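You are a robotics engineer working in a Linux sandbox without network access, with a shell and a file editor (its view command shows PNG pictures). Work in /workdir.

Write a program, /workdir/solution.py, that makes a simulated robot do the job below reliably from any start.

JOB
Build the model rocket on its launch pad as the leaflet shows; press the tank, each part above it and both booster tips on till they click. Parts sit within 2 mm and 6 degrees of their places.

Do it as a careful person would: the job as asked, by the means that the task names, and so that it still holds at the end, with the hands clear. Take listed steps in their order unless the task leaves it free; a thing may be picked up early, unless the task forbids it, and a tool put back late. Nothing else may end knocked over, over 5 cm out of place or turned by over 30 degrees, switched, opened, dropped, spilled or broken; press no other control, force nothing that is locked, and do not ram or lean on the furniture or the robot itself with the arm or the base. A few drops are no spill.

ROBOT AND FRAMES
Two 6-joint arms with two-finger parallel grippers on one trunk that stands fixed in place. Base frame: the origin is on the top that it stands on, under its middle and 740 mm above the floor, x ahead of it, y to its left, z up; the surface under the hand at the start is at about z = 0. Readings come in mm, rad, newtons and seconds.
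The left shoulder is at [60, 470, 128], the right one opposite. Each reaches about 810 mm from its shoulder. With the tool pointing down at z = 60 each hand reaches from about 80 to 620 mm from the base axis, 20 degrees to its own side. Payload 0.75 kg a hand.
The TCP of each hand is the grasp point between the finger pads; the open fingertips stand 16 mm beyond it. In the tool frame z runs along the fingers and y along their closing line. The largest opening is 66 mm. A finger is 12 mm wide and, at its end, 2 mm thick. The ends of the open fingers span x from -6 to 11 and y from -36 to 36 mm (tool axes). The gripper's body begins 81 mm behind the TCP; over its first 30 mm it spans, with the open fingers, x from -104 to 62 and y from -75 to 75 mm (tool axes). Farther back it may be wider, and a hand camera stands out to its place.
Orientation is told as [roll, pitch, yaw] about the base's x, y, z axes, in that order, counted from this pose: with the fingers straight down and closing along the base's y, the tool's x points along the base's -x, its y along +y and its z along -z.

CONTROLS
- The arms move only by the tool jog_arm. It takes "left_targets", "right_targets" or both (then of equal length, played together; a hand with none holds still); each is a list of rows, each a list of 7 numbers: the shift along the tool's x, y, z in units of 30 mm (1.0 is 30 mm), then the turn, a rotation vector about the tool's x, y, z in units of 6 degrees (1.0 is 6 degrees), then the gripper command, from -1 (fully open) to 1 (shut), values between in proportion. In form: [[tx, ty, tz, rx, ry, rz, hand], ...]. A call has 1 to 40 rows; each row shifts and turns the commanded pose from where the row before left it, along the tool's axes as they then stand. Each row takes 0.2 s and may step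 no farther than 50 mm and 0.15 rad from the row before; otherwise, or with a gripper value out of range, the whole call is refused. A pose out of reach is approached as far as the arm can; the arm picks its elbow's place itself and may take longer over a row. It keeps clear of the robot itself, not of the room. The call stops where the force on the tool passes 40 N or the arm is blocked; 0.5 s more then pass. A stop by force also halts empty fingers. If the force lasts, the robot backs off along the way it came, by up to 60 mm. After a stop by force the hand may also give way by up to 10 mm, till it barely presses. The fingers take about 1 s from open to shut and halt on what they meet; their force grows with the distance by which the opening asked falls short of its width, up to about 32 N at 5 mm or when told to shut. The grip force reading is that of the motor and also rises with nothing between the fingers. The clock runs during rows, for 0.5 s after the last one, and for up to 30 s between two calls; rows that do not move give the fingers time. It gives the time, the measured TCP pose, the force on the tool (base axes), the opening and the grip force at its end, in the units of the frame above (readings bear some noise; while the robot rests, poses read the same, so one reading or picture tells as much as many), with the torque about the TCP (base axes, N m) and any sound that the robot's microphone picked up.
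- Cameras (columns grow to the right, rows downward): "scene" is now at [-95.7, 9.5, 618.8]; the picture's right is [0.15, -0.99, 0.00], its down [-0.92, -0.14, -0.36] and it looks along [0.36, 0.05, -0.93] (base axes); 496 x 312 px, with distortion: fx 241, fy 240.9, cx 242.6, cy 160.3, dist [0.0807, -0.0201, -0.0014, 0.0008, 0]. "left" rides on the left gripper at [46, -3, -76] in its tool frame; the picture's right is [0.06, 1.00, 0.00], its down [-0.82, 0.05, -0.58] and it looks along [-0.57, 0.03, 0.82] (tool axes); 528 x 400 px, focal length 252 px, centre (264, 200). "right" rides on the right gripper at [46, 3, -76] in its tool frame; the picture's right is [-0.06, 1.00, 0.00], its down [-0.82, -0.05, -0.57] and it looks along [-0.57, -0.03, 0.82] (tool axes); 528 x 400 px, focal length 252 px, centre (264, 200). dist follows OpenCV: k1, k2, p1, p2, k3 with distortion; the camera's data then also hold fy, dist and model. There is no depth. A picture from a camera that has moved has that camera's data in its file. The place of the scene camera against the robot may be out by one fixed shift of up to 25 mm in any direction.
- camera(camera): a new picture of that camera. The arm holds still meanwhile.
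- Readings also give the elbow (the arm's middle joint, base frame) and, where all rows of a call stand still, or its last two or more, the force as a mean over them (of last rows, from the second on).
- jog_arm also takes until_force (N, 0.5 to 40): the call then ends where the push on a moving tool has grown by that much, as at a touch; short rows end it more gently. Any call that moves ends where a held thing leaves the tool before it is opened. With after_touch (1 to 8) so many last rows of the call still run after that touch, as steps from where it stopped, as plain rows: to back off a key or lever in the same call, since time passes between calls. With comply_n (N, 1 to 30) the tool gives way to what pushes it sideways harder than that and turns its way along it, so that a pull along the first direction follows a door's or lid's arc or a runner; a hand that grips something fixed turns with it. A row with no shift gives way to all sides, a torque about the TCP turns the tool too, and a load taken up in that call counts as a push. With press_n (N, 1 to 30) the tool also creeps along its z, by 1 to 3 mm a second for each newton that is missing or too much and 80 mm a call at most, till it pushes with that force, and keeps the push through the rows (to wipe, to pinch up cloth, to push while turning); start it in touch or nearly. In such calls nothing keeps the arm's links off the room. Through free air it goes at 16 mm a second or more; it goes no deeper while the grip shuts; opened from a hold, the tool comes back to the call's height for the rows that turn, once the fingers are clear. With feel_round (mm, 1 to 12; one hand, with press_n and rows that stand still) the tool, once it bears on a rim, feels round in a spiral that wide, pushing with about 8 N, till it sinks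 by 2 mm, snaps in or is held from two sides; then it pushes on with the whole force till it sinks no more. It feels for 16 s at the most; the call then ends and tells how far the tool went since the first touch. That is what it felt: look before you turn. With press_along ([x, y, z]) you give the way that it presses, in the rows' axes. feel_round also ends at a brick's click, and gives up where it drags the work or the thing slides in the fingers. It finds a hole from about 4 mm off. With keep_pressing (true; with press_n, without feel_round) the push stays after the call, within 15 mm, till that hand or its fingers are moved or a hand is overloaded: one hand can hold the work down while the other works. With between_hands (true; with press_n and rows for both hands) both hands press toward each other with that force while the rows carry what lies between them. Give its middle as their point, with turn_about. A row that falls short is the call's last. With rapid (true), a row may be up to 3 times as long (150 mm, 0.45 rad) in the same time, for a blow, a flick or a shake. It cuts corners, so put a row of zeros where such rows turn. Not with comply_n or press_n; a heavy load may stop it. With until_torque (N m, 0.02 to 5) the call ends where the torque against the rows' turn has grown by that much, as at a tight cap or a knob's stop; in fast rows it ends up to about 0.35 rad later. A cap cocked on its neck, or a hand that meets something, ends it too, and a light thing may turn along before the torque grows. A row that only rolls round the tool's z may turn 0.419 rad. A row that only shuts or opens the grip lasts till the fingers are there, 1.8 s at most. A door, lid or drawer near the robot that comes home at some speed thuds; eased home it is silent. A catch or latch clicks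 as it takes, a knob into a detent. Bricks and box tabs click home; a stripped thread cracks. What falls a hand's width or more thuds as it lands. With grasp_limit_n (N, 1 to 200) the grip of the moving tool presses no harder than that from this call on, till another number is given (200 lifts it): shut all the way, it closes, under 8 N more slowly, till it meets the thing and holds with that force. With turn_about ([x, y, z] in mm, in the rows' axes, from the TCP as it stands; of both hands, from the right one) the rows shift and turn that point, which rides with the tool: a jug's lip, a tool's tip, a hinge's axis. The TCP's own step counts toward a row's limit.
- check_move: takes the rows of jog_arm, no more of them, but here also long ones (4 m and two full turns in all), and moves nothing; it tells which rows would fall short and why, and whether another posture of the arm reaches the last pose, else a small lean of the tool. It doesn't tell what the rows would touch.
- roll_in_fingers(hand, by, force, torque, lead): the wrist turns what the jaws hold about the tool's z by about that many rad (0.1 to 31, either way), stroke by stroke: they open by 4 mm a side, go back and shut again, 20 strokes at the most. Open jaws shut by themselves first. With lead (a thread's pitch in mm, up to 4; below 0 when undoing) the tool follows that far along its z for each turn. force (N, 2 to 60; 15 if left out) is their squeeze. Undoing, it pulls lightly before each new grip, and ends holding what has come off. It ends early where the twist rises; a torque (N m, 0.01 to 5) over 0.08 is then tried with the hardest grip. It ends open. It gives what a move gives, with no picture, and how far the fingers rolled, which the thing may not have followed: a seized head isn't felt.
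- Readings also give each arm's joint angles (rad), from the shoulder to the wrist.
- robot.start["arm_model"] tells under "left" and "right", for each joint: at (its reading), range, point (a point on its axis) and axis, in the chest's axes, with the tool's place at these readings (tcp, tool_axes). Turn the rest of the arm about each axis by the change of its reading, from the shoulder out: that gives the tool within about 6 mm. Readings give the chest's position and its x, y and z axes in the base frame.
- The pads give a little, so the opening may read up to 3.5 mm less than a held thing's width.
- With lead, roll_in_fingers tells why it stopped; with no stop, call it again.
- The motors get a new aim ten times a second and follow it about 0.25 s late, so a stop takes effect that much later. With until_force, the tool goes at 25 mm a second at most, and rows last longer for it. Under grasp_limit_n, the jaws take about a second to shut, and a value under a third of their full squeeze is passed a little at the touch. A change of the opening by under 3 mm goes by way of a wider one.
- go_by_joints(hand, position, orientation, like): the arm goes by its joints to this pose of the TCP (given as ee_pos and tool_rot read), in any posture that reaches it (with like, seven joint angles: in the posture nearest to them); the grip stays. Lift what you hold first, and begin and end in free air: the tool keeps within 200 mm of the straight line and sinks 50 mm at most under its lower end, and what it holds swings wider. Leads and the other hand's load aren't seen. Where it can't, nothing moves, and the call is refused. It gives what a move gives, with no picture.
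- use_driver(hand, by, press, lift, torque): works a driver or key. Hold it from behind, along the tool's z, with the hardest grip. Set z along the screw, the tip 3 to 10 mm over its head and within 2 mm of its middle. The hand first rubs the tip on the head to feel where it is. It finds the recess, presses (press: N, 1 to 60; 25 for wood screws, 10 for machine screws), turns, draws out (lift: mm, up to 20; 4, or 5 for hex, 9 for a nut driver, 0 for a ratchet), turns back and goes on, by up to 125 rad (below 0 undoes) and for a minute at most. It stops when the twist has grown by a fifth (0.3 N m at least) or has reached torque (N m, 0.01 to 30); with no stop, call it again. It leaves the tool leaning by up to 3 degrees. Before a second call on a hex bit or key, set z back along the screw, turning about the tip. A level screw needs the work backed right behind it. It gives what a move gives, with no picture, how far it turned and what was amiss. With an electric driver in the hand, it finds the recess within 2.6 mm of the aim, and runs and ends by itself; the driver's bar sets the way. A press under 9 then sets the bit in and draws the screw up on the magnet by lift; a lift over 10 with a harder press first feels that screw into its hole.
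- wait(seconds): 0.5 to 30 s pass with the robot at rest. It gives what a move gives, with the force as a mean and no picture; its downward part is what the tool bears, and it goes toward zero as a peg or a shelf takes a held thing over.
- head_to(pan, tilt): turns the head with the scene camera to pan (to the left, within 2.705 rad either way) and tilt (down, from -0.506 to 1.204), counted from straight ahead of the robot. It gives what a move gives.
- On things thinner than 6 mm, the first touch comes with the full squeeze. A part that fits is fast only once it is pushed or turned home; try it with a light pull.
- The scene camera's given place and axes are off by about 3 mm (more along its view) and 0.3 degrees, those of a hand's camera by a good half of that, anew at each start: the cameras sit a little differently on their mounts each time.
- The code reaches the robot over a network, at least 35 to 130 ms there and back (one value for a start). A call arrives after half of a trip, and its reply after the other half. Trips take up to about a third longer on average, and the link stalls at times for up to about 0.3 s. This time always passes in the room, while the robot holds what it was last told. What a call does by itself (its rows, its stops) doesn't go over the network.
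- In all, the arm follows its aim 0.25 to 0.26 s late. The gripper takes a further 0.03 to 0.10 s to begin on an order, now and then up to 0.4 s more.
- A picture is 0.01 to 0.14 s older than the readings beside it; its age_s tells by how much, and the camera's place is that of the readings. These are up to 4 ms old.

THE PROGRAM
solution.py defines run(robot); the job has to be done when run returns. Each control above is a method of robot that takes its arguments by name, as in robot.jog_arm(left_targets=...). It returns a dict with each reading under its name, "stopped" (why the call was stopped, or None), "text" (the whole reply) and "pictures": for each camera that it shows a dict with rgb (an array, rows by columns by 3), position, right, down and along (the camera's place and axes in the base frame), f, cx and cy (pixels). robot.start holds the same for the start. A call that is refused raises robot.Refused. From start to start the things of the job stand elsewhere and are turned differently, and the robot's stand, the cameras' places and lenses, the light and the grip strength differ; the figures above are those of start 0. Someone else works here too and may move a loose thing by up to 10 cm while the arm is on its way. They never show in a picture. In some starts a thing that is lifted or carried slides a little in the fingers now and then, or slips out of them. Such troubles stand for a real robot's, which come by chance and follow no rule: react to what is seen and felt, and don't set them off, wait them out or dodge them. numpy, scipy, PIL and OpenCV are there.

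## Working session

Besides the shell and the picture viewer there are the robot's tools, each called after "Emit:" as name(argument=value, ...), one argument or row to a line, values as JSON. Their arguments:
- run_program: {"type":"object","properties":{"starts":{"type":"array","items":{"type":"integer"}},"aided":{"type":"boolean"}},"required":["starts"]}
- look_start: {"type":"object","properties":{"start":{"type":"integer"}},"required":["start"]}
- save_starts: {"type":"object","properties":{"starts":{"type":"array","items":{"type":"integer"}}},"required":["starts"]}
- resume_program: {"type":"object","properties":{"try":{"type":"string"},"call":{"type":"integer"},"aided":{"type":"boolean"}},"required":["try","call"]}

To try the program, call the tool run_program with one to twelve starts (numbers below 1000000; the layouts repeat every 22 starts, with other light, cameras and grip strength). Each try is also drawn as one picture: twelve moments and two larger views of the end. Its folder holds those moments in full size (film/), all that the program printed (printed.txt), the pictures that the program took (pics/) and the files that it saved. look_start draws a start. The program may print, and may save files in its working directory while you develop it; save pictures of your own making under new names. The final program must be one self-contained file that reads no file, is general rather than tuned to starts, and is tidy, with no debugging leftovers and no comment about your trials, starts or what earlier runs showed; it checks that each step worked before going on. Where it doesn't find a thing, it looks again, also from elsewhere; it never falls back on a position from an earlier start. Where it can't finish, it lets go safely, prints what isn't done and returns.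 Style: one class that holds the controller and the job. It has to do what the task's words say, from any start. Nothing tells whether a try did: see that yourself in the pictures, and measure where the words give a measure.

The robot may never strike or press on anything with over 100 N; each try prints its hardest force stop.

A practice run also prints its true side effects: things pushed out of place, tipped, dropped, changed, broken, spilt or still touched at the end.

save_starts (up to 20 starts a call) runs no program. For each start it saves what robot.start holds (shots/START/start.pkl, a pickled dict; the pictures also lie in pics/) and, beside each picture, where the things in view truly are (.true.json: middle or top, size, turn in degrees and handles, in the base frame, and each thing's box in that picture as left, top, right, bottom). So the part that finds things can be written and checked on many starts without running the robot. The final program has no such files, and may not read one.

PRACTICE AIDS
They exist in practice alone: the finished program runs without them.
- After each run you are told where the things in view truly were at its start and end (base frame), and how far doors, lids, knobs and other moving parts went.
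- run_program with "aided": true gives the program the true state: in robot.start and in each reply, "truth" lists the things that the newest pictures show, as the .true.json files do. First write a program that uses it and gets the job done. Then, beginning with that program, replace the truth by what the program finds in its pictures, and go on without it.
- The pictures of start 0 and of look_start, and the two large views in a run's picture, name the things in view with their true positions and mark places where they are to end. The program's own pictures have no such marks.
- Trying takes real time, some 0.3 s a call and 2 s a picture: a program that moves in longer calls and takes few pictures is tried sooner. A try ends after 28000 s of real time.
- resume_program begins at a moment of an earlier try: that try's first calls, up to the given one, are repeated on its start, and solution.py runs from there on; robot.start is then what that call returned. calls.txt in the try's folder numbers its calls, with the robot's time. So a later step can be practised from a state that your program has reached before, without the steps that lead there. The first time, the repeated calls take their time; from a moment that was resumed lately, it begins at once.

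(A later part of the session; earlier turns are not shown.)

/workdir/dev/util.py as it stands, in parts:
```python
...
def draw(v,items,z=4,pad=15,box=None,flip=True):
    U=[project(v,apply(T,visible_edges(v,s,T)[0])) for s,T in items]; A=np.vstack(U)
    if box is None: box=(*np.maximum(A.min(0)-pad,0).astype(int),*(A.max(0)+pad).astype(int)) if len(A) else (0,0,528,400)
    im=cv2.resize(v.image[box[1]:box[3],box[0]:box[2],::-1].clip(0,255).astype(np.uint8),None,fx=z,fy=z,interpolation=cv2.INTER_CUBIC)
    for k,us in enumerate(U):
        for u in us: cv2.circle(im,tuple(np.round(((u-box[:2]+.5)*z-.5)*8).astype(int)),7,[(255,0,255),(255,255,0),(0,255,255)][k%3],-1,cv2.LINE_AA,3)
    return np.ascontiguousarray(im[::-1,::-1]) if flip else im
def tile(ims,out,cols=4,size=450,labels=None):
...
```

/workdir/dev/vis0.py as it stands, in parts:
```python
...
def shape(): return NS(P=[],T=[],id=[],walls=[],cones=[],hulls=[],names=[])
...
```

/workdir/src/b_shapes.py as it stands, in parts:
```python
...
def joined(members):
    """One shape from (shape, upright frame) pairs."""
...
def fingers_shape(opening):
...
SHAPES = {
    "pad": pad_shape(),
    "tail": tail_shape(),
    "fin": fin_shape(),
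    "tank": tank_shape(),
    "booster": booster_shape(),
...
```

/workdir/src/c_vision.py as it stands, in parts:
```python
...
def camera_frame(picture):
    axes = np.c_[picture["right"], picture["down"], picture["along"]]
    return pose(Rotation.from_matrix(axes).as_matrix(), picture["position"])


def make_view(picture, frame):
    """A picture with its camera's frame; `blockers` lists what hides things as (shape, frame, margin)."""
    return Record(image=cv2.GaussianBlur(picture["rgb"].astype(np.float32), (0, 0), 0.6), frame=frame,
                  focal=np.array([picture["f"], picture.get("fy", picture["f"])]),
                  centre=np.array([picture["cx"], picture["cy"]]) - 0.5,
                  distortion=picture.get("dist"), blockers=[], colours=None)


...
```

```bash
cd /workdir/runs; cat 009_start0/trace.txt | cut -c1-260 | head -40; echo; cut -c1-220 009_start1/trace.txt | grep -v '^ ' | head -150
```

```text
[6 t8] ==== step 0 tail cpu 7
[6 t8] plan tail right cost 0.3 at [ 150. -251.    0.] lean 0 0.0s
[8 t18]   locate r pad True [142.7 -20.2   0.    0.    0.   87.5] moved 18.1 inn [ 0.   0.   0.6 -0.5  0.8 -0. ] 0.65/200/0.75 0.67/204/0.75 0.66/198/0.75 0.64/189/0.74 best 0.80 0.8s
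[10 t22]   locate r pad True [143.1 -17.5   0.   -0.    0.   88. ] moved 2.7 inn [-2.3 -0.6 -0.1 -1.   0.2  0.2] 0.78/215/0.99 best 0.78 0.1s
[12 t27]   locate r pad False [143.1 -17.5   0.   -0.    0.   88. ] moved 0.0 inn None 0.81/222/0.09 0.17/23/0.00 0.17/23/0.00 0.18/24/0.00  0.8s
[12 t27] plan tail right cost 0.1 at [ 150. -251.    0.] lean 0 0.2s
[14 t34]   locate r tail True [ 158.4 -256.9    0.     0.     0.   130.2] moved 10.6 inn [ 0.   0.   0.3 -0.   0.1  0. ] 0.52/200/0.94 0.55/212/0.95 0.77/260/0.97 0.76/260/0.97 best 0.85 0.9s
[16 t40]   locate r tail True [ 159.2 -256.9    0.     0.     0.   130.1] moved 0.8 inn [ 0.6 -0.1  0.1  0.2  0.2 -0.1] 0.84/309/0.94 best 0.84 0.1s
[17 t41]   settle 2.5 1 [0.2 0.1 0.5] bias [-1.  4.  3.  2. -3. -3.]
[18 t42]   settle 1.2 1 [-0.2  0.2  0.6] bias [-1.  5.  3.  1. -5. -1.]
[22 t48]   grip tail True w 50.6 hold [ 0.1 -0.5 -0.5] axis [-0.1  0.1] chg [ 0.2 -0.5  0. ] [-0.1  0.1 -0.1] 0.81/284/0.82
[22 t48]   locate r pad False [143.8 -17.6   0.   -0.    0.   87.9] moved 0.0 inn None 0.71/103/0.15 0.22/6/0.00 0.27/9/0.00 0.24/8/0.00  0.5s
[25 t52]   settle 1.5 2 [-0.3 -0.5  0.1] bias [-1. -0. -4.  0.  1. -0.]
[26 t52]   grip tail True w 50.6 hold [ 0.2 -0.6 -0.5] axis [-0.2  0.2] chg [ 0.2 -0.1 -0.1] [0.1 0.1 0. ] 0.82/290/0.85
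[26 t52]   locate r pad True [  26.2   47.4    0.     0.     0.  -122.6] moved 134.4 inn [ 0.   0.  -0.1 -0.1 -0.1 -0. ] 0.73/50/0.45 0.37/26/0.92 0.38/26/0.80 0.38/26/0.82 best 0.40 0.4s
[27 t56] ! jog_arm None ["right hand out of reach, approached as far as the arm can: row 12 (row 12: the arm would meet the robot's body; short by 5.0 mm and 0.087 rad)"]
[27 t56] Traceback (most recent call last):
  File "solution.py", line 1307, in run
    try: b.build()
         ~~~~~~~^^
  File "solution.py", line 1226, in build
    self.mount(kind)
    ~~~~~~~~~~^^^^^^
  File "solution.py", line 1295, in mount
    return RocketBuilder.mount(s, kind, *a, **k)
           ~~~~~~~~~~~~~~~~~~~^^^^^^^^^^^^^^^^^^
  File "solution.py", line 1214, in mount
    self.place(plan)
    ~~~~~~~~~~^^^^^^
  File "solution.py", line 1180, in place
    self.insert(arm, tool_at, kind)
    ~~~~~~~~~~~^^^^^^^^^^^^^^^^^^^^
  File "solution.py", line 1194, in insert
    self.settle(arm, tool_at(entry + 2.5), 0.6, foot)
    ~~~~~~~~~~~^^^^^^^^^^^^^^^^^^^^^^^^^^^^^^^^^^^^^^
  File "solution.py", line 1286, in settle
    n = _N[0]; r = RocketBuilder.settle(s, arm, target, tolerance, point)
                   ~~~~~~~~~~~~~~~~~~~~^^^^^^^^^^^^^^^^^^^^^^^^^^^^^^^^^^
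  File "solution.py", line 820, in settle
    raise RuntimeError(f"the {arm.hand} arm was stopped")

[6 t9] ==== step 0 tail cpu 7
[6 t9] plan tail right cost 0.5 at [  29. -132.    0.] lean -10 0.1s
[8 t18]   locate r pad True [147.2  14.5  -0.   -0.   -0.   92.5] moved 30.9 inn [ 0.   0.   2.6  1.2 -2.8 -0. ] 0.54/158/0.50 0.57/166/0.49 0.64/191/0.47 0.67/204/0.46 best 0.68 0.8s
[10 t22]   locate r pad True [152.6  17.6  -0.4   0.   -0.2 -88.1] moved 6.2 inn [ 0.   0.  -4.8 -0.7 -0.9 -0. ] 0.78/217/1.00 0.77/217/1.00 0.77/217/1.00 0.78/217/1.00 best 0.78 0.9s
[12 t29]   locate r pad False [152.6  17.6  -0.4   0.   -0.2 -88.1] moved 0.0 inn None 0.27/24/0.62 0.28/26/0.68 0.26/24/0.69 0.24/22/0.61  0.5s
[12 t29] plan tail right cost 0.2 at [  29. -132.    0.] lean 0 0.1s
[14 t32]   locate r tail True [   7.1 -146.3   -0.2   -0.1   -0.1   12.9] moved 26.4 inn [ 0.   0.  -6.9 -1.2 -1.7 -0. ] 0.75/292/0.65 0.75/292/0.64 0.75/292/0.64 0.48/184/0.66 best 0.75 1.1s
[16 t37]   locate r tail True [   8.9 -144.7   -0.3   -0.    -0.1   12.1] moved 2.4 inn [-0.5  3.  -2.   0.5  1.  -0.6] 0.44/162/0.87 best 0.44 0.3s
[17 t39]   settle 2.5 1 [ 1.3 -0.7  0.4] bias [-4. -4.  3.  3.  1. -5.]
[18 t40]   settle 1.2 1 [-0.3 -1.1 -0.3] bias [-4. -4.  2.  3.  0. -7.]
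[22 t50]   grip tail True w 51.0 hold [-4.9 -0.8 -1.9] axis [-0.9  0.9] chg [-3.1 -1.3 -1.3] [ 0.8  1.1 -0.7] 0.78/271/0.91
[22 t50]   locate r pad True [151.1  19.3  -0.4  -0.2  -0.2 -91.6] moved 1.4 inn [-4.1 -5.2  0.8 -0.6  0.2 -0.3] 0.76/113/0.52 best 0.76 0.0s
[24 t53]   settle 1.5 1 [0.1 0.4 0.1] bias [-1. -1. -8.  4.  5. -0.]
[25 t53]   grip tail True w 51.0 hold [-4.9 -0.8 -1.9] axis [-0.9  0.9] chg [ 0.  -0.1 -0. ] [0.1 0.  0. ] 0.76/264/0.89
[25 t53]   locate r pad False [151.1  19.3  -0.4  -0.2  -0.2 -91.6] moved 0.0 inn None 0.75/50/0.40 0.36/16/0.00 0.41/19/0.00 0.39/18/0.00  0.3s
[30 t58]   settle 0.6 5 [ 0.  -1.2 -0.2] bias [ 0. -2. -5.  1.  3.  1.]
[31 t59]   ins tail 17 [ 0.   2.  19.6] [0.4, 1.0, 2.2] True False
[32 t60]   ins tail 13 [ 0.1  0.8 13.4] [1.0, -0.8, 3.0] True False
[33 t61]   ins tail 10.0 [-0.1  0.3 10.3] [0.8, 2.7, 2.4] True False
[34 t62]   ins tail 8 [-0.2  0.2  8.6] [0.3, -4.3, 0.8] True False
[35 t63]   ins tail 3 [-0.2  0.1  3.9] [0.6, 0.5, 2.8] True False
[36 t64]   ins tail 0 [-0.4  0.3  1.6] [-0.1, 0.7, 3.2] True False
[37 t65]   ins tail -3 [-0.3  0.1  1.1] [-0.5, -2.9, 6.2] True False
[37 t65]     
[42 t70]   locate r pad True [151.2  20.   -0.5  -0.1  -0.3 -91.6] moved 0.7 inn [ 0.9 -0.4  0.8 -0.5 -0.8  0.2] 0.70/363/0.99 best 0.70 0.1s
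[42 t70] ==== step 1 fin cpu 14
[42 t70] plan fin left cost 3.1 at [130. 349.   5.] lean 10 2.7s
[45 t81]   locate l pad True [152.   16.6  -0.5   0.3  -0.1  87.7] moved 3.6 inn [ 0.   0.  -4.1  0.6 -1.3  0. ] 0.64/386/0.99 0.60/347/0.99 0.60/361/0.99 0.72/428/1.00 best 0.76 1.5s
[47 t86]   locate l pad True [153.3  15.2  -0.5   0.2  -0.2  87.8] moved 1.9 inn [ 0.2  0.2  1.1 -0.1  0.  -0.3] 0.78/445/0.95 best 0.78 0.1s
[49 t91]   locate l pad True [154.4  15.9  -0.5   0.2  -0.2  87.7] moved 1.3 inn [-0.4 -0.  -1.6  0.1  0.2  0.1] 0.81/461/0.99 best 0.81 0.2s
[49 t91] plan fin left cost 3.0 at [130. 349.   5.] lean 10 3.7s
[51 t98]   locate l fin True [119.9 229.1   5.   -0.   -0.    1.9] moved 120.7 inn [ 0.   0.  -2.2 -0.  -0.3 -0. ] 0.87/100/0.97 0.87/100/0.97 0.46/36/1.00 best 0.87 0.8s
[53 t102]   locate l fin True [119.8 232.7   5.    0.1  -0.1   1.8] moved 3.5 inn [-1.4  3.2  0.5  0.4  0.1  0.3] 0.84/134/0.88 best 0.84 0.1s
[54 t103]   settle 2.5 1 [ 1.9  0.1 -0.1] bias [-0.  2.  7. -0. -6. -3.]
[57 t107]   settle 1.2 3 [-0.1 -0.  -0.5] bias [ 3.  4. -1.  1. -3.  3.]
[61 t113]   grip fin True w 4.4 hold [ 0.1 -1.3 -2.4] axis [10.2 -0.2] chg [ 0.1 -1.1 -2. ] [-0.2  0.2  0. ] 0.86/75/0.77
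[61 t113]   locate l pad True [156.5  15.4  -0.4   0.2  -0.4  87.2] moved 0.6 inn [ 1.2 -0.7  1.3 -0.2  0.  -0.1] 0.80/224/0.98 best 0.80 0.1s
[63 t115]   settle 1.5 1 [ 0.5  0.1 -0.1] bias [ 1.  2.  4. -1. -3.  4.]
[64 t115]   grip fin True w 4.4 hold [-0.3 -1.2 -1.5] axis [10.3 -0.2] chg [-0.5  0.   0.9] [ 0.1 -0.1 -0. ] 0.85/73/0.78
[64 t115]   locate l pad True [156.5  15.4  -0.4   0.2  -0.4  87.2] moved 0.1 inn [ 0.2 -0.1  0.3 -0.1 -0.1 -0. ] 0.78/197/0.99 best 0.78 0.1s
[65 t116]   settle 0.6 1 [-0.1 -0.1 -0.3] bias [ 2.  3.  1. -2.  1.  5.]
[66 t118]   ins fin 51 [-0.5 -0.4 51.1] [-0.3, -0.1, 3.4] True False
[67 t118]   ins fin 47 [-0.5  0.1 47.5] [0.5, -1.5, 3.4] True False
[68 t120]   ins fin 27.0 [ 0.4 -0.9 27.7] [0.0, -1.7, 4.4] True False
[69 t121]   ins fin 8 [-0.2  0.7  8.3] [0.0, -1.7, 3.0] True False
[70 t122]   ins fin 3 [ 0.4 -0.4  3.1] [-0.7, -1.2, 3.5] True False
[71 t123]   ins fin 0 [ 0.3  0.3 -0.2] [-0.1, -2.0, 4.4] True False
[72 t124]   ins fin -3 [ 0.  -0.7 -0.6] [1.4, -2.4, 6.3] True False
[72 t124]     
[77 t130]   locate l pad True [156.5  15.4  -0.4   0.2  -0.4  87.2] moved 0.0 inn [ 0.2 -0.   0.1 -0.1 -0.2  0.3] 0.77/293/0.99 best 0.77 0.1s
[77 t130] ==== step 2 fin cpu 26
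[77 t130] plan fin left cost 3.2 at [130. 211.   5.] lean 10 1.3s
[79 t134]   locate l fin True [117.  327.2   4.9   0.1  -0.1   0.6] moved 116.5 inn [ 0.   0.  -1.1  0.5 -0.3  0. ] 0.83/92/1.00 0.83/92/1.00 0.78/121/1.00 best 0.83 0.4s
[81 t137]   locate l fin True [117.2 326.8   5.    0.2  -0.1   1.2] moved 0.5 inn [ 1.2 -1.3  1.5  0.3 -0.1  1.1] 0.84/104/0.86 best 0.84 0.1s
[82 t138]   settle 2.5 1 [-0.9  0.3 -0.6] bias [ 7. -1.  7.  1. -4.  5.]
[84 t141]   settle 1.2 2 [ 0.   0.2 -0.1] bias [ 6.  9.  3.  4. -5.  4.]
[88 t150]   grip fin True w 3.9 hold [ 1.  -1.2 -1.7] axis [ 9.7 -0. ] chg [ 0.  -1.4 -1.2] [ 0.4 -0.   0.1] 0.88/71/0.84
[88 t150]   locate l pad True [156.2  15.4  -0.3   0.1  -0.4  87. ] moved 0.5 inn [ 0.9  0.7 -0.2  0.6 -0.7  0.1] 0.82/221/0.97 best 0.82 0.1s
[92 t154]   settle 1.5 3 [ 0.2 -0.4 -0. ] bias [ 3.  0.  7.  1. -7.  5.]
[93 t154]   grip fin True w 3.9 hold [ 0.6 -1.2 -0.5] axis [9.6 0.4] chg [-0.4 -0.3  1.1] [ 0.5  0.1 -0.1] 0.85/68/0.89
[93 t154]   locate l pad True [156.1  15.3  -0.3   0.1  -0.5  87. ] moved 0.1 inn [ 0.3  0.3 -0.3  0.3 -0.4  0. ] 0.81/211/0.96 best 0.81 0.1s
[94 t156]   settle 0.6 1 [-0.1 -0.6 -1. ] bias [ 3.  1.  4.  1. -3.  3.]
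[95 t157]   ins fin 51 [-0.1  0.  49.6] [0.6, 5.9, 1.5] True False
[96 t158]   ins fin 47 [-0.  -0.6 46.7] [0.8, 0.8, 2.3] True False
[97 t159]   ins fin 27.0 [ 0.2 -0.8 27. ] [0.9, -0.6, 3.5] True False
[98 t160]   ins fin 8 [ 0.2 -1.   7.4] [1.5, -0.9, 3.8] True False
[99 t162]   ins fin 3 [ 0.2 -0.4  2.4] [0.4, -0.4, 3.9] True False
[100 t162]   ins fin 0 [ 0.1 -0.1 -0.5] [0.9, -1.4, 3.9] True False
[101 t164]   ins fin -3 [ 0.2  0.1 -1.3] [0.0, -6.0, 8.8] True False
[101 t164]     
[106 t169]   locate l pad True [156.   15.3  -0.3   0.1  -0.5  86.9] moved 0.1 inn [ 0.6 -0.2 -0.2  0.  -0.4 -0.1] 0.83/328/0.94 best 0.83 0.1s
[106 t169] ==== step 3 fin cpu 30
[106 t169] plan fin left cost 3.3 at [130. 257.   5.] lean 10 0.6s
[108 t176]   locate l fin True [117.3 279.9   5.   -0.   -0.1   1.7] moved 25.7 inn [ 0.   0.   0.2 -0.1 -0.6 -0. ] 0.81/127/1.00 0.76/83/1.00 0.46/55/0.55 best 0.81 0.7s
[110 t179]   locate l fin True [117.6 280.1   5.    0.   -0.1   1.6] moved 0.3 inn [ 0.5  0.5 -0.3  0.1 -0.3 -0.1] 0.80/114/0.87 best 0.80 0.1s
[111 t180]   settle 2.5 1 [0.2 0.  0.8] bias [7. 7. 0. 1. 0. 7.]
[112 t181]   settle 1.2 1 [0.5 0.4 0.1] bias [ 6.  7. -0.  1.  0.  2.]
[117 t194]   grip fin True w 4.0 hold [ 0.8 -1.3 -2.8] axis [10.2 -0.1] chg [ 0.2 -0.9 -1.5] [-0.4 -0.2  0.4] 0.85/70/0.71
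[117 t194]   locate l pad True [155.6  15.5  -0.3   0.1  -0.5  86.9] moved 0.1 inn [ 0.3 -0.4  0.3 -0.  -0.4  0.1] 0.78/348/0.98 best 0.78 0.1s
[119 t196]   settle 1.5 1 [ 0.5 -0.9  1. ] bias [ 3.  4. -0. -2. -0.  6.]
[120 t196]   grip fin True w 4.0 hold [ 0.4 -1.3 -1.8] axis [10.  0.] chg [-0.3 -0.2  1. ] [ 0.2  0.2 -0.3] 0.86/71/0.68
[120 t196]   locate l pad True [155.6  15.5  -0.3   0.1  -0.5  86.9] moved 0.1 inn [ 0.4  0.   0.3  0.  -0.3  0. ] 0.73/306/0.98 best 0.73 0.1s
[121 t197]   settle 0.6 1 [-0.5  0.1  0.6] bias [ 2.  6. -2.  1.  1.  2.]
[122 t198]   ins fin 51 [ 0.5 -0.8 51.3] [0.3, -0.2, 4.9] True False
[123 t199]   ins fin 47 [ 0.6 -1.  47.9] [0.4, -1.9, 3.5] True False
[124 t201]   ins fin 27.0 [ 0.8 -1.  27.1] [0.2, -0.4, 5.1] True False
[125 t202]   ins fin 8 [ 1.3 -0.4  8. ] [0.0, -0.9, 4.3] True False
[126 t203]   ins fin 3 [1.2 0.  2. ] [0.6, 0.7, 3.7] True False
[127 t204]   ins fin 0 [ 1.1 -0.3 -0.3] [0.4, -0.8, 4.5] True False
[128 t205]   ins fin -3 [ 1.2 -0.6 -0.5] [-0.4, -2.8, 11.4] True False
[128 t205]     
[133 t210]   locate l pad True [155.6  15.4  -0.3   0.1  -0.5  86.9] moved 0.1 inn [ 0.6 -0.3  0.3 -0.3 -0.2 -0.3] 0.78/425/0.98 best 0.78 0.2s
[133 t210] ==== step 4 fin cpu 33
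[133 t210] plan fin left cost 4.4 at [130. 303.   5.] lean 10 0.2s
[135 t219]   locate l fin True [119.8 189.    5.   -0.   -0.1   3.1] moved 114.9 inn [ 0.   0.  -0.5 -0.1 -0.5 -0. ] 0.85/91/1.00 0.84/90/1.00 0.85/91/1.00 best 0.85 0.7s
[137 t222]   locate l fin True [120.  189.4   4.9   0.   -0.1   2. ] moved 0.5 inn [ 0.7  0.7 -0.6  0.3 -0.3 -1.7] 0.83/119/0.85 best 0.83 0.1s
[138 t223]   settle 2.5 1 [ 1.4 -1.1  0.5] bias [ 7.  2. -0. -1.  2.  6.]
[140 t225]   settle 1.2 2 [0.1 0.3 0.4] bias [ 5.  4.  0. -3. -1.  9.]
[144 t232]   grip fin True w 4.1 hold [-0.2 -1.3 -1.7] axis [10.1 -0.2] chg [ 0.2 -1.  -0.9] [-0.3 -0.2  0.2] 0.88/74/0.76
[144 t232]   locate l pad True [155.5  15.6  -0.3   0.   -0.5  87. ] moved 0.2 inn [ 0.3  0.7  0.3 -0.2  0.1 -0. ] 0.78/347/0.97 best 0.78 0.1s
[146 t235]   settle 1.5 1 [1.4 0.4 0.2] bias [  0.  15. -23.  -1.  13.   4.]
[147 t235]   grip fin True w 4.1 hold [-0.2 -1.4 -1.4] axis [9.8 0.6] chg [ 0.2 -0.8  0.2] [ 0.9  0.3 -0.5] 0.81/67/0.78
[147 t235]   locate l pad True [155.5  15.6  -0.3   0.   -0.5  87. ] moved 0.1 inn [ 0.1  0.   0.4 -0.1  0.   0. ] 0.76/323/0.96 best 0.76 0.1s
[152 t240]   settle 0.6 5 [ 0.5  1.3 -0.1] bias [ 1.  5. -7. -3.  0.  4.]
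[153 t241]   ins fin 51 [ 0.  -0.9 51.7] [0.4, 0.7, 2.9] True False
[154 t242]   ins fin 47 [-0.2 -1.3 46.4] [1.1, -1.5, 4.0] True False
[155 t244]   ins fin 27.0 [-0.4 -1.  27.1] [-0.1, -0.8, 3.9] True False
[156 t245]   ins fin 8 [-0.2 -1.3  8. ] [0.0, -0.5, 3.8] True False
[157 t246]   ins fin 3 [ 0.  -0.9  3.4] [-0.2, 0.4, 4.0] True False
[158 t247]   ins fin 0 [ 0.1 -1.   0.6] [0.3, -3.1, 5.6] True False
[159 t248]   ins fin -3 [ 0.1 -1.2  0.4] [1.8, -8.6, 10.5] True False
[159 t248]     
[164 t253]   locate l pad True [155.6  15.5  -0.3   0.   -0.5  87. ] moved 0.1 inn [ 0.2 -0.3 -0.1  0.3  0.1 -0.3] 0.70/387/0.97 best 0.70 0.2s
[164 t253] ==== step 5 tank cpu 37
[164 t253] plan tank right cost 2.9 at [ 172. -131.    0.] lean 0 0.2s
[167 t264]   locate r tank True [ 146.3 -137.8    0.    -0.1    0.    53.1] moved 26.9 inn [ 0.   0.  -0.1 -0.5 -0.1 -0. ] 0.61/236/0.72 0.62/239/0.72 0.70/287/0.66 best 0.70 1.0s
[169 t268]   locate r tank True [ 145.1 -137.2    0.1   -0.    -0.    52.3] moved 1.3 inn [ 0.5  1.   1.2  0.  -0.5 -1. ] 0.65/262/0.67 best 0.65 0.1s
[170 t269]   settle 2.5 1 [-0.5  0.6 -0.2] bias [-5.  1.  1. -1.  2. -2.]
[173 t273]   settle 1.2 3 [0.2 1.  0.4] bias [-4.  2. -2.  1.  3. -5.]
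[177 t282]   grip tank True w 51.1 hold [ 0.1 -0.9  0.1] axis [-0.8 -0.2] chg [-0.5 -1.  -0.6] [0.2 0.8 0.1] 0.59/200/0.84
[177 t282]   locate r pad True [150.1  20.5  -0.3  -0.4  -0.1 -92.2] moved 7.4 inn [ 0.   0.  -0.6 -0.2 -0.9 -0. ] 0.80/386/0.97 0.50/261/0.98 0.43/239/0.96 0.40/198/0.97 best 0.80 1.5s
[178 t290] ! jog_arm None ['right hand out of reach, approached as far as the arm can: row 28 (row 28: joint 6 at its end (1 is at the shoulder); short by 1.0 mm and 0.07 rad)']
[179 t290] ! jog_arm None ['right hand out of reach, approached as far as the arm can: row 1 (row 1: joint 6 at its end (1 is at the shoulder); short by 1.0 mm and 0.14 rad)']
[179 t290] Traceback (most recent call last):
RuntimeError: the right arm was stopped

[179 t290] errors [-0.   0.  -0.8 -0.7  0.5  0.4  0.  -0.1 -0.1 -0.2 -2.9  0.  -0.   0.9  0.1  0.2 -0.2 -0.1] [-0.1  0.3 -0.3  2.8  1.6  2.9  0.   0.2 -0.6  0.4 -1.4  0.  -0.8  1.5 -3.6  0.1  0.3  0.4] cpu 41
```

```bash
cd /workdir; cat > dev/show.py <<'E'
# show.py RUN n1 n2 ... : pictures of these calls with the fitted models drawn
from util import *
def load(run):
    return pickle.load(open(glob.glob(f'/workdir/runs/{run}*/log.pkl')[0],'rb'))
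def picture(log,n):
    for e in log:
        if e[0]=='call' and e[1]==n and e[4].get('pictures'):
            c=e[3].get('camera') or list(e[4]['pictures'])[0]
            p=dict(e[4]['pictures'][c]); p['rgb']=cv2.imdecode(p['rgb'],1); return p
def shape_of(d):
    if d['kind']=='pad': return joined([(SHAPES['pad'],np.eye(4))]+[(SHAPES[m[0]],m[1]) for m in d['mounted']])
    return SHAPES[d['kind']]
if __name__=='__main__':
    args=[a for a in sys.argv[2:] if a[0]!='-']; flags=[a for a in sys.argv[2:] if a[0]=='-']
    ims=[];labs=[]; run=sys.argv[1]; log=load(run)
    for a in args:
        if ':' in a: run,a=a.split(':'); log=load(run)
        n=int(a); p=picture(log,n); fits=[e[3] for e in log if e[0]=='fit' and e[1]==n]
        v=make_view(p,fits[-1]['cam'] if fits else camera_frame(p)); v.image=p['rgb'].astype(np.float32)
        items=[(shape_of(d),d['frame']) for d in fits]
        if fits: v.blockers=[(fingers_shape(fits[-1]['width']),fits[-1]['tool'],0)]
        h,w=v.image.shape[:2]
        if '-raw' in flags or not items: im=np.ascontiguousarray(p['rgb'][::-1,::-1,::-1]) if fits else p['rgb'][...,::-1]
        else: im=draw(v,items,box=None if '-z' in flags else (0,0,w,h),z=4 if '-z' in flags else 2)
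        ims.append(im); labs.append(f"{n} "+' '.join(f"{d['kind']}:{d['ok']}" for d in fits))
    cols=1 if len(ims)==1 else 2 if len(ims)<=4 else 3 if len(ims)<=9 else 4
    tile(ims,'/workdir/pics/show.png',cols,{1:1056,2:700,3:528,4:400}[cols],labs)
E
cd dev; python show.py 009_start0 8 10 12 22 26 009_start1:8 12 16 25
```

```text
(no output)
```

View /workdir/pics/show.png

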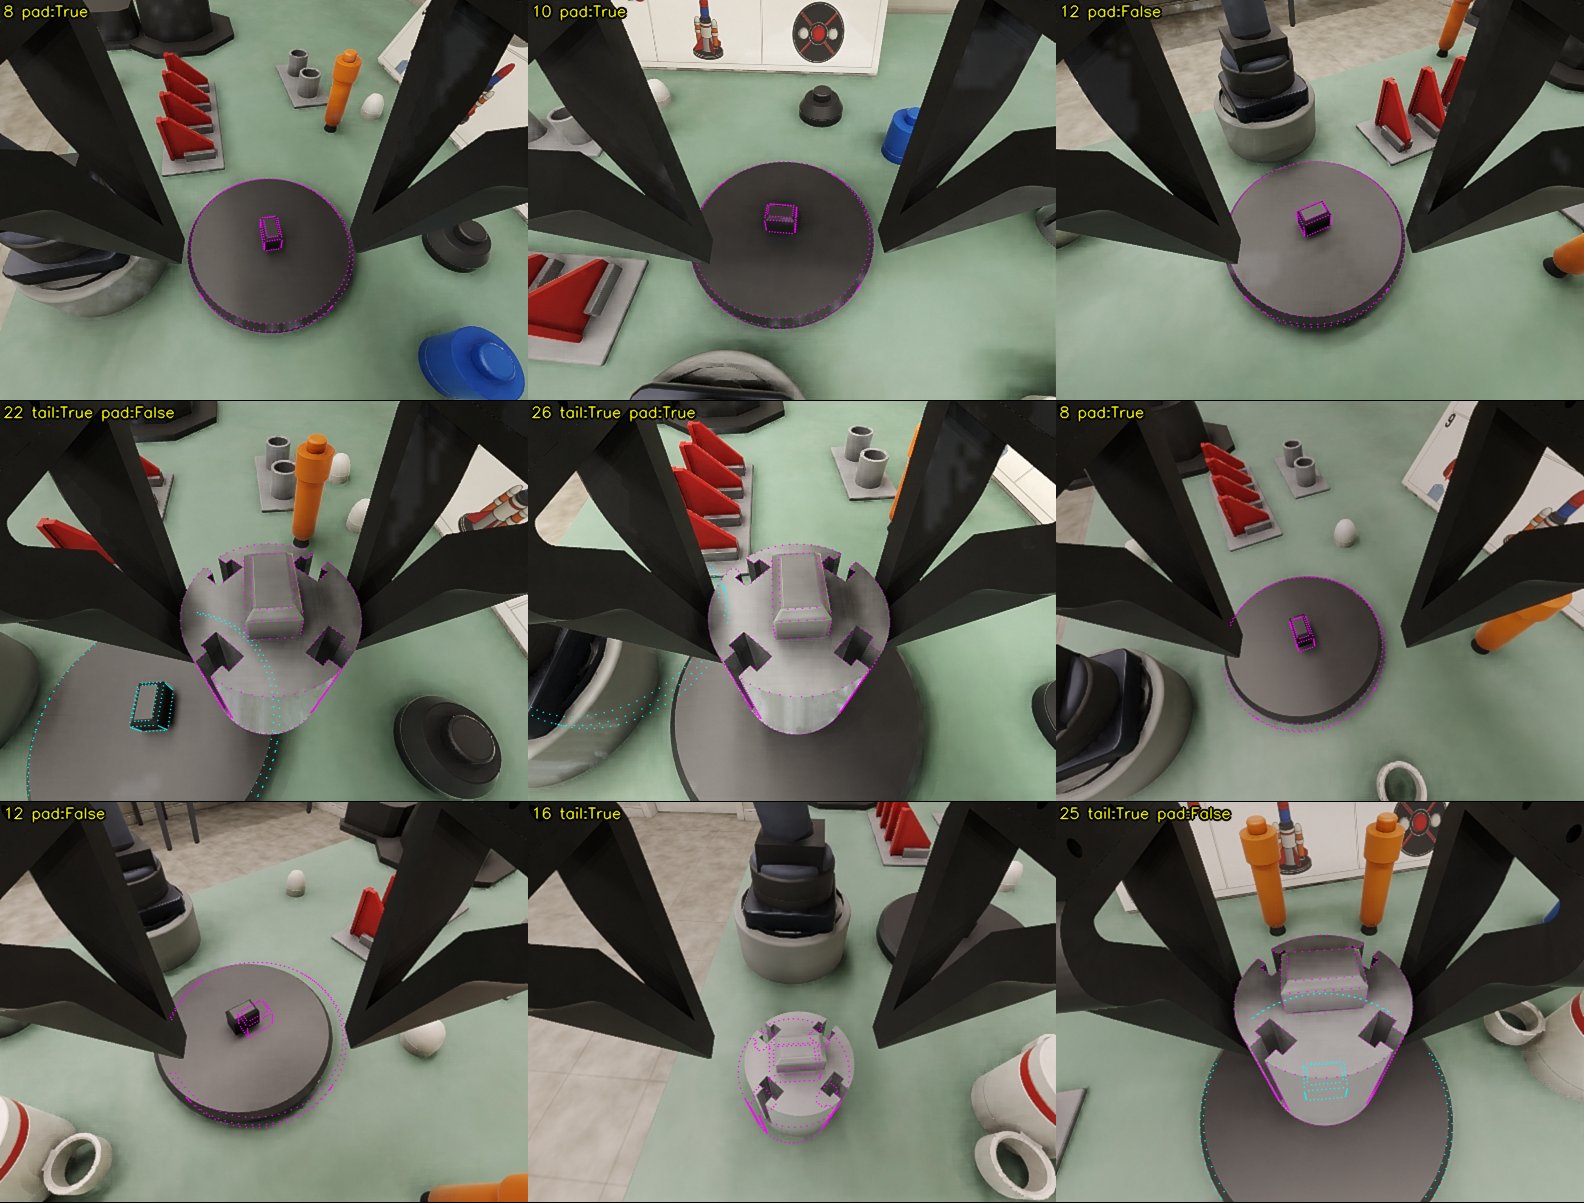

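```bash
cd /workdir/runs; cut -c1-200 009_start2/trace.txt | grep -v '^ ' | sed -n '22,200p' | grep -v "ins fin [2458]" | head -70
```

```text
[37 t59]   ins tail 0 [ 0.9  9.6 11. ] [0.4, 3.3, 10.1] True False
[38 t60]   ins tail -3 [ 0.9  9.6 10.6] [-0.1, 2.1, 14.3] True False
[38 t60]     
[43 t64]   locate r pad True [177.  -54.6   0.1   0.1  -0.   82.7] moved 0.3 inn [ 0.   0.1  0.5  0.4 -0.2 -0.3] 0.78/377/1.00 best 0.78 0.1s
[43 t64] ==== step 1 fin cpu 12
[43 t64] plan fin left cost 3.4 at [ 78. 190.   5.] lean 10 4.0s
[46 t76]   locate l pad True [173.4 -52.8   0.1   0.1  -0.   88.2] moved 4.1 inn [ 0.   0.  -2.6  0.2 -1.5  0. ] 0.73/437/1.00 0.73/437/1.00 0.63/375/1.00 0.59/353/0.99 best 0.78 1.7s
[48 t82]   locate l pad True [175.2 -61.    0.1  -0.1  -0.2  86.7] moved 8.4 inn [-0.4 -2.6  3.9  1.4 -0.  -0.8] 0.61/322/0.82 best 0.61 0.3s
[50 t87]   locate l pad True [175.8 -53.    0.1  -0.2  -0.4  85.7] moved 8.0 inn [-3.6  4.3 -3.7 -0.8 -0.4  0.1] 0.80/435/1.00 best 0.80 0.2s
[50 t87] plan fin left cost 4.4 at [ 78. 190.   5.] lean 10 4.9s
[52 t95]   locate l fin True [ 81.  169.8   5.    0.   -0.    2.8] moved 20.8 inn [ 0.   0.  -1.4  0.3 -0.1  0. ] 0.84/112/1.00 0.55/18/1.00 0.84/113/1.00 best 0.84 0.7s
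[54 t98]   locate l fin True [ 81.2 168.9   5.    0.   -0.    2.6] moved 0.9 inn [-1.2 -0.5  0.5  0.4 -0.3  0.2] 0.82/99/1.00 best 0.82 0.1s
[55 t100]   settle 2.5 1 [-0.   0.3  0.1] bias [ 1.  2. -0. -0.  1.  1.]
[56 t101]   settle 1.2 1 [0.5 0.5 0.1] bias [ 1.  4. -2. -2.  2.  0.]
[60 t108]   grip fin True w 3.6 hold [ 0.2 -0.2  2.1] axis [17. -0.] chg [ 1.6 -0.2  2.7] [-0.   2.6 -0.5] 0.81/43/0.99
[60 t108]   locate l pad True [176.5 -54.9   0.1  -0.2  -0.3  85.2] moved 0.4 inn [-0.6  0.9 -0.9  0.5  0.4 -0. ] 0.85/271/0.97 best 0.85 0.1s
[62 t110]   settle 1.5 1 [ 0.8 -0.5  0.2] bias [ 1.  4. -8. -2.  8. -3.]
[63 t110]   grip fin True w 3.6 hold [-0.2 -0.4  0.4] axis [19.8 -0.4] chg [-2.4  0.3 -1.4] [-0.6 -2.9  0.5] 0.81/56/0.99
[63 t110]   locate l pad True [176.4 -54.8   0.1  -0.1  -0.3  85.1] moved 0.1 inn [ 0.2 -0.2 -0.3  0.1  0.2 -0. ] 0.84/234/0.97 best 0.84 0.0s
[64 t111]   settle 0.6 1 [ 0.4 -0.3  0.8] bias [ 0.  3. -5. -1.  6. -1.]
[67 t115]     
[72 t120]   locate l pad True [176.3 -54.6   0.1  -0.1  -0.3  84.8] moved 0.2 inn [-0.7  0.3 -0.2  0.3  0.3 -0.7] 0.78/418/0.99 best 0.78 0.2s
[72 t120] ==== step 2 fin cpu 27
[72 t120] plan fin left cost 5.4 at [ 78. 236.   5.] lean 10 2.6s
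[74 t126]   locate l fin True [ 80.9 216.3   4.9  -0.1  -0.    2.2] moved 20.2 inn [ 0.   0.  -1.3 -0.7 -0.3 -0. ] 0.86/133/1.00 0.71/31/1.00 0.86/133/1.00 best 0.86 0.6s
[76 t128]   locate l fin True [ 80.7 216.3   5.   -0.1  -0.1   2.1] moved 0.3 inn [-0.1  0.1  0.   0.1 -0.5 -0.1] 0.86/123/0.93 best 0.86 0.1s
[77 t130]   settle 2.5 1 [-0.3 -1.1  0.2] bias [ 0.  4. -2. -1.  4. -2.]
[78 t131]   settle 1.2 1 [0.3 0.1 0.2] bias [ 0.  4. -1. -2.  3.  1.]
[83 t143]   grip fin True w 3.7 hold [ 0.5 -0.4 -2. ] axis [10.3 -0.1] chg [ 0.3 -0.2 -0.9] [-0.3 -0.3  0.1] 0.87/60/0.74
[83 t143]   locate l pad True [176.7 -54.5   0.1  -0.1  -0.4  84.4] moved 0.3 inn [-1.5  2.7  0.8 -0.2 -0.3 -0.5] 0.68/247/0.99 best 0.68 0.1s
[85 t146]   settle 1.5 1 [ 0.4 -1.4  1.3] bias [ 0. -0.  1. -1.  4.  1.]
[86 t146]   grip fin True w 3.7 hold [ 0.3 -0.4 -1.5] axis [10.2 -0.1] chg [-0.2 -0.1  0.6] [ 0.   0.  -0.1] 0.87/60/0.79
[86 t146]   locate l pad True [176.3 -54.6   0.1  -0.1  -0.4  84.3] moved 0.4 inn [ 0.  -0.4  0.  -0.2 -0.3 -0.2] 0.66/222/0.99 best 0.66 0.1s
[87 t147]   settle 0.6 1 [ 0.4 -0.3 -0.2] bias [ 0. -1.  1. -1.  4.  3.]
[92 t153]   ins fin 3 [-0.4  0.1  2.8] [0.0, -0.5, 3.9] True False
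[93 t154]   ins fin 0 [-0.6  0.6 -0.9] [-0.2, 0.9, 2.9] True False
[94 t155]   ins fin -3 [-0.2 -0.1 -1.3] [0.5, -4.4, 8.3] True False
[94 t155]     
[99 t160]   locate l pad True [176.3 -54.5   0.1  -0.1  -0.4  84.3] moved 0.1 inn [ 0.   0.  -0.2 -0.1 -0.1  0.5] 0.72/336/0.99 best 0.72 0.2s
[99 t160] ==== step 3 fin cpu 32
[99 t160] plan fin left cost 6.0 at [ 78. 144.   5.] lean 0 1.2s
[101 t169]   locate l fin True [ 78.7 126.5   4.9  -0.   -0.    1.9] moved 17.9 inn [ 0.   0.  -1.1 -0.2 -0.3 -0. ] 0.83/129/1.00 0.83/129/1.00 0.41/68/0.69 best 0.83 0.6s
[103 t172]   locate l fin True [ 78.5 126.4   4.9  -0.   -0.1   2. ] moved 0.2 inn [ 0.2 -0.4 -0.3  0.1 -0.5  0.3] 0.89/111/1.00 best 0.89 0.1s
[104 t173]   settle 2.5 1 [ 0.9  0.6 -0.5] bias [-1. -1. -1. -1.  4.  2.]
[105 t175]   settle 1.2 1 [-0.2 -1.1  0.2] bias [-1. -4.  4.  1.  0. -1.]
[109 t184]   grip fin True w 3.8 hold [-1.4 -0.3  0.2] axis [-0.  -0.1] chg [-0.7 -0.1  1. ] [-0.4 -0.2  0.1] 0.90/51/0.98
[109 t184]   locate l pad True [175.2 -53.2   0.1  -0.1  -0.4  84.1] moved 1.5 inn [-2.5  3.5 -0.9  0.4 -0.2  0.3] 0.84/269/0.99 best 0.84 0.1s
[115 t191]   settle 1.5 5 [ 0.3  1.3 -4.8] bias [ 1.  8. -2. -3.  5.  3.]
[116 t191]   grip fin True w 3.8 hold [-1.3 -0.3  0.2] axis [-0.1 -0.3] chg [ 0.1  0.1 -0. ] [-0.1  0.1 -0. ] 0.89/50/0.97
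[116 t191]   locate l pad True [174.9 -53.3   0.1  -0.1  -0.4  84. ] moved 0.4 inn [ 0.1 -0.1  0.3  0.2 -0.2  0.2] 0.81/269/0.97 best 0.81 0.1s
[120 t195]   settle 0.6 4 [ 0.2 -0.2  1.2] bias [ 1.  5.  2. -0.  4.  2.]
[125 t201]   ins fin 3 [-0.1 -0.1  1.9] [0.5, -2.4, 4.6] True False
[126 t202]   ins fin 0 [-0.4 -0.2 -1. ] [0.3, -9.7, 8.0] True False
[127 t203]   ins fin -3 [-0.3 -0.3 -1.4] [0.2, -11.6, 12.0] True False
[127 t203]     
[132 t208]   locate l pad True [175.  -53.3   0.1  -0.1  -0.4  84. ] moved 0.1 inn [-0.   0.2  0.1 -0.1  0.  -0. ] 0.80/370/0.99 best 0.80 0.2s
[132 t208] ==== step 4 fin cpu 37
[132 t208] plan fin right cost 6.7 at [78. 98.  5.] lean 10 0.4s
[135 t220]   locate r fin True [84.9 83.1  4.9 -0.   0.   0.6] moved 16.5 inn [ 0.   0.  -2.1 -0.4  0.1  0. ] 0.80/108/1.00 0.80/107/1.00 0.80/107/1.00 best 0.80 0.7s
[137 t223]   locate r fin True [85.3 83.7  4.9  0.  -0.   0.4] moved 0.7 inn [-0.   0.7 -0.4  0.2 -0.2 -0.3] 0.88/128/0.96 best 0.88 0.1s
[138 t225]   settle 2.5 1 [-0.4 -0.3 -3. ] bias [ -1.   1. -15.   1.  10.   4.]
[140 t227]   settle 1.2 2 [-0.5  1.1  0.5] bias [-1. -5.  3. -1. -1.  3.]
[144 t234]   grip fin True w 3.8 hold [ 0.4 -2.6 -1. ] axis [10.1  0.1] chg [ 0.4 -2.  -2.3] [-0.3  0.   1.9] 0.87/73/0.93
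[144 t234]   locate r pad True [176.6 -56.4   0.2  -0.4   0.1 -97.3] moved 3.5 inn [ 0.   0.   1.1  0.4 -0.  -0. ] 0.69/265/0.97 0.47/197/0.98 0.41/190/1.00 0.36/174/0.99 best 0.71 1.7s
[145 t242] ! jog_arm None ['right hand out of reach, approached as far as the arm can: row 27 (row 27: joint 6 at its end (1 is at the shoulder); short by 2.0 mm and 0.157 rad)']
[146 t243] ! jog_arm None ['right hand out of reach, approached as far as the arm can: row 1 (row 1: joint 6 at its end (1 is at the shoulder); short by 1.0 mm and 0.14 rad)']
[146 t243] Traceback (most recent call last):
RuntimeError: the right arm was stopped

[146 t243] errors [ 0.3 -0.5 -0.1 -0.9  0.2  3.6  0.   0.6 -0.3 -3.4 -2.8 -0.   1.5  2.2 -1.5  0.1  0.2  0.6] [-0.   0.3  0.1 -3.3  0.7 -0.4  0.  -0.6  0.5  1.6  1.9 -0.  -0.9  2.1  0.1  0.  -0.  -0. 
```

```bash
cd /workdir/runs; cut -c1-200 009_start2/trace.txt | sed -n '1,24p'; grep "ins fin" 009_start2/trace.txt | head -16; cd ../dev; python show.py 009_start2 22 26 43 60 63 72 83 86 99
```

```text
[6 t9] ==== step 0 tail cpu 7
[6 t9] plan tail right cost 0.3 at [ 317. -154.    0.] lean 0 0.1s
[8 t18]   locate r pad True [176.7 -57.2  -0.    0.    0.   82.3] moved 17.1 inn [0.  0.  3.6 2.2 2.7 0. ] 0.57/163/0.68 0.67/197/0.69 0.67/195/0.69 0.53/150/0.68 best 0.80 0.8s
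[10 t22]   locate r pad True [175.8 -55.9  -0.    0.    0.   82.9] moved 1.6 inn [-2.9 -2.  -0.1 -0.6  0.4 -0.4] 0.78/212/1.00 best 0.78 0.1s
[12 t27]   locate r pad False [175.8 -55.9  -0.    0.    0.   82.9] moved 0.0 inn None 0.80/216/0.08 0.13/6/0.00 0.20/7/0.00 0.23/9/0.00  0.5s
[12 t27] plan tail right cost 0.3 at [ 317. -154.    0.] lean 0 0.1s
[14 t31]   locate r tail True [ 314.7 -166.4   -0.1   -0.     0.    28.5] moved 13.1 inn [ 0.   0.  -0.7 -0.1  0.2 -0. ] 0.55/211/0.87 0.83/300/0.89 0.83/300/0.89 0.62/207/0.87 best 0.83 1.0s
[16 t35]   locate r tail True [ 314.6 -166.5   -0.1    0.     0.    28.2] moved 0.2 inn [-0.4 -0.9  0.2  0.   0.1 -0. ] 0.78/293/0.98 best 0.78 0.1s
[17 t36]   settle 2.5 1 [ 1.1 -0.1 -0.2] bias [ 1. -2.  3. -2.  1.  4.]
[18 t38]   settle 1.2 1 [0.3 0.  1. ] bias [ 2. -1.  5. -3. -3.  5.]
[22 t44]   grip tail True w 51.0 hold [ 0.1 -2.4  0.6] axis [-10.1  -0.1] chg [ 0.  -2.4  0.6] [-0.   0.   0.1] 0.80/287/0.88
[22 t44]   locate r pad True [176.6 -55.    0.1   0.1   0.   82.8] moved 0.2 inn [0.6 1.  0.2 0.2 0.2 0.7] 0.77/106/1.00 best 0.77 0.0s
[25 t47]   settle 1.5 2 [-0.2  0.4 -0.4] bias [ 2. -2. -1. -6.  2.  7.]
[26 t47]   grip tail True w 51.0 hold [ 0.1 -2.4  0.6] axis [-10.1  -0.1] chg [ 0. -0.  0.] [ 0.  0. -0.] 0.82/293/0.85
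[26 t47]   locate r pad True [177.  -54.3   0.1   0.1   0.   82.9] moved 0.8 inn [-0.2  0.2  0.3 -0.1  0.2 -0. ] 0.72/48/0.53 best 0.72 0.0s
[31 t53]   settle 0.6 5 [0.5 0.4 0.2] bias [ 2. -1. -5.  1.  3.  3.]
[32 t54]   ins tail 17 [ 0.2  2.6 19.5] [0.5, 2.6, 5.1] True False
[33 t55]   ins tail 13 [ 0.4  4.5 18.6] [0.6, 0.3, 8.4] True False
[34 t56]   ins tail 10.0 [ 0.5  6.  18.3] [0.2, 1.2, 10.1] True False
[35 t57]   ins tail 8 [ 1.   7.7 17.7] [0.7, 3.4, 11.5] True False
[36 t58]   ins tail 3 [ 1.3 10.3 16.1] [0.7, 5.0, 12.3] True False
[37 t59]   ins tail 0 [ 0.9  9.6 11. ] [0.4, 3.3, 10.1] True False
[38 t60]   ins tail -3 [ 0.9  9.6 10.6] [-0.1, 2.1, 14.3] True False
[38 t60]     
[65 t112]   ins fin 51 [ 0.9 -1.5 53.3] [0.1, 1.5, 4.3] True False
[66 t113]   ins fin 47 [ 0.6 -2.3 53.4] [1.2, -2.6, 9.9] True False
[67 t115]   ins fin 27.0 [ 1.9 -5.5 53.4] [2.3, 0.4, 24.1] True False
[88 t148]   ins fin 51 [-0.2 -0.8 51.5] [-0.2, -1.1, 3.4] True False
[89 t149]   ins fin 47 [-0.4 -0.3 47.7] [0.1, -1.2, 2.8] True False
[90 t150]   ins fin 27.0 [-0.8  0.2 26.2] [-0.4, -1.2, 3.2] True False
[91 t152]   ins fin 8 [-0.8  0.4  8.2] [0.5, -0.8, 4.4] True False
[92 t153]   ins fin 3 [-0.4  0.1  2.8] [0.0, -0.5, 3.9] True False
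[93 t154]   ins fin 0 [-0.6  0.6 -0.9] [-0.2, 0.9, 2.9] True False
[94 t155]   ins fin -3 [-0.2 -0.1 -1.3] [0.5, -4.4, 8.3] True False
[121 t196]   ins fin 51 [ 0.4 -0.3 50.4] [2.8, -23.5, 2.9] True False
[122 t197]   ins fin 47 [ 0.2 -0.1 46.4] [2.5, -19.7, 1.9] True False
[123 t198]   ins fin 27.0 [-0.1  0.5 29.5] [0.3, -7.1, 1.3] True False
[124 t200]   ins fin 8 [0.3 0.3 5.4] [-0.1, -2.3, 2.8] True False
[125 t201]   ins fin 3 [-0.1 -0.1  1.9] [0.5, -2.4, 4.6] True False
[126 t202]   ins fin 0 [-0.4 -0.2 -1. ] [0.3, -9.7, 8.0] True False
```

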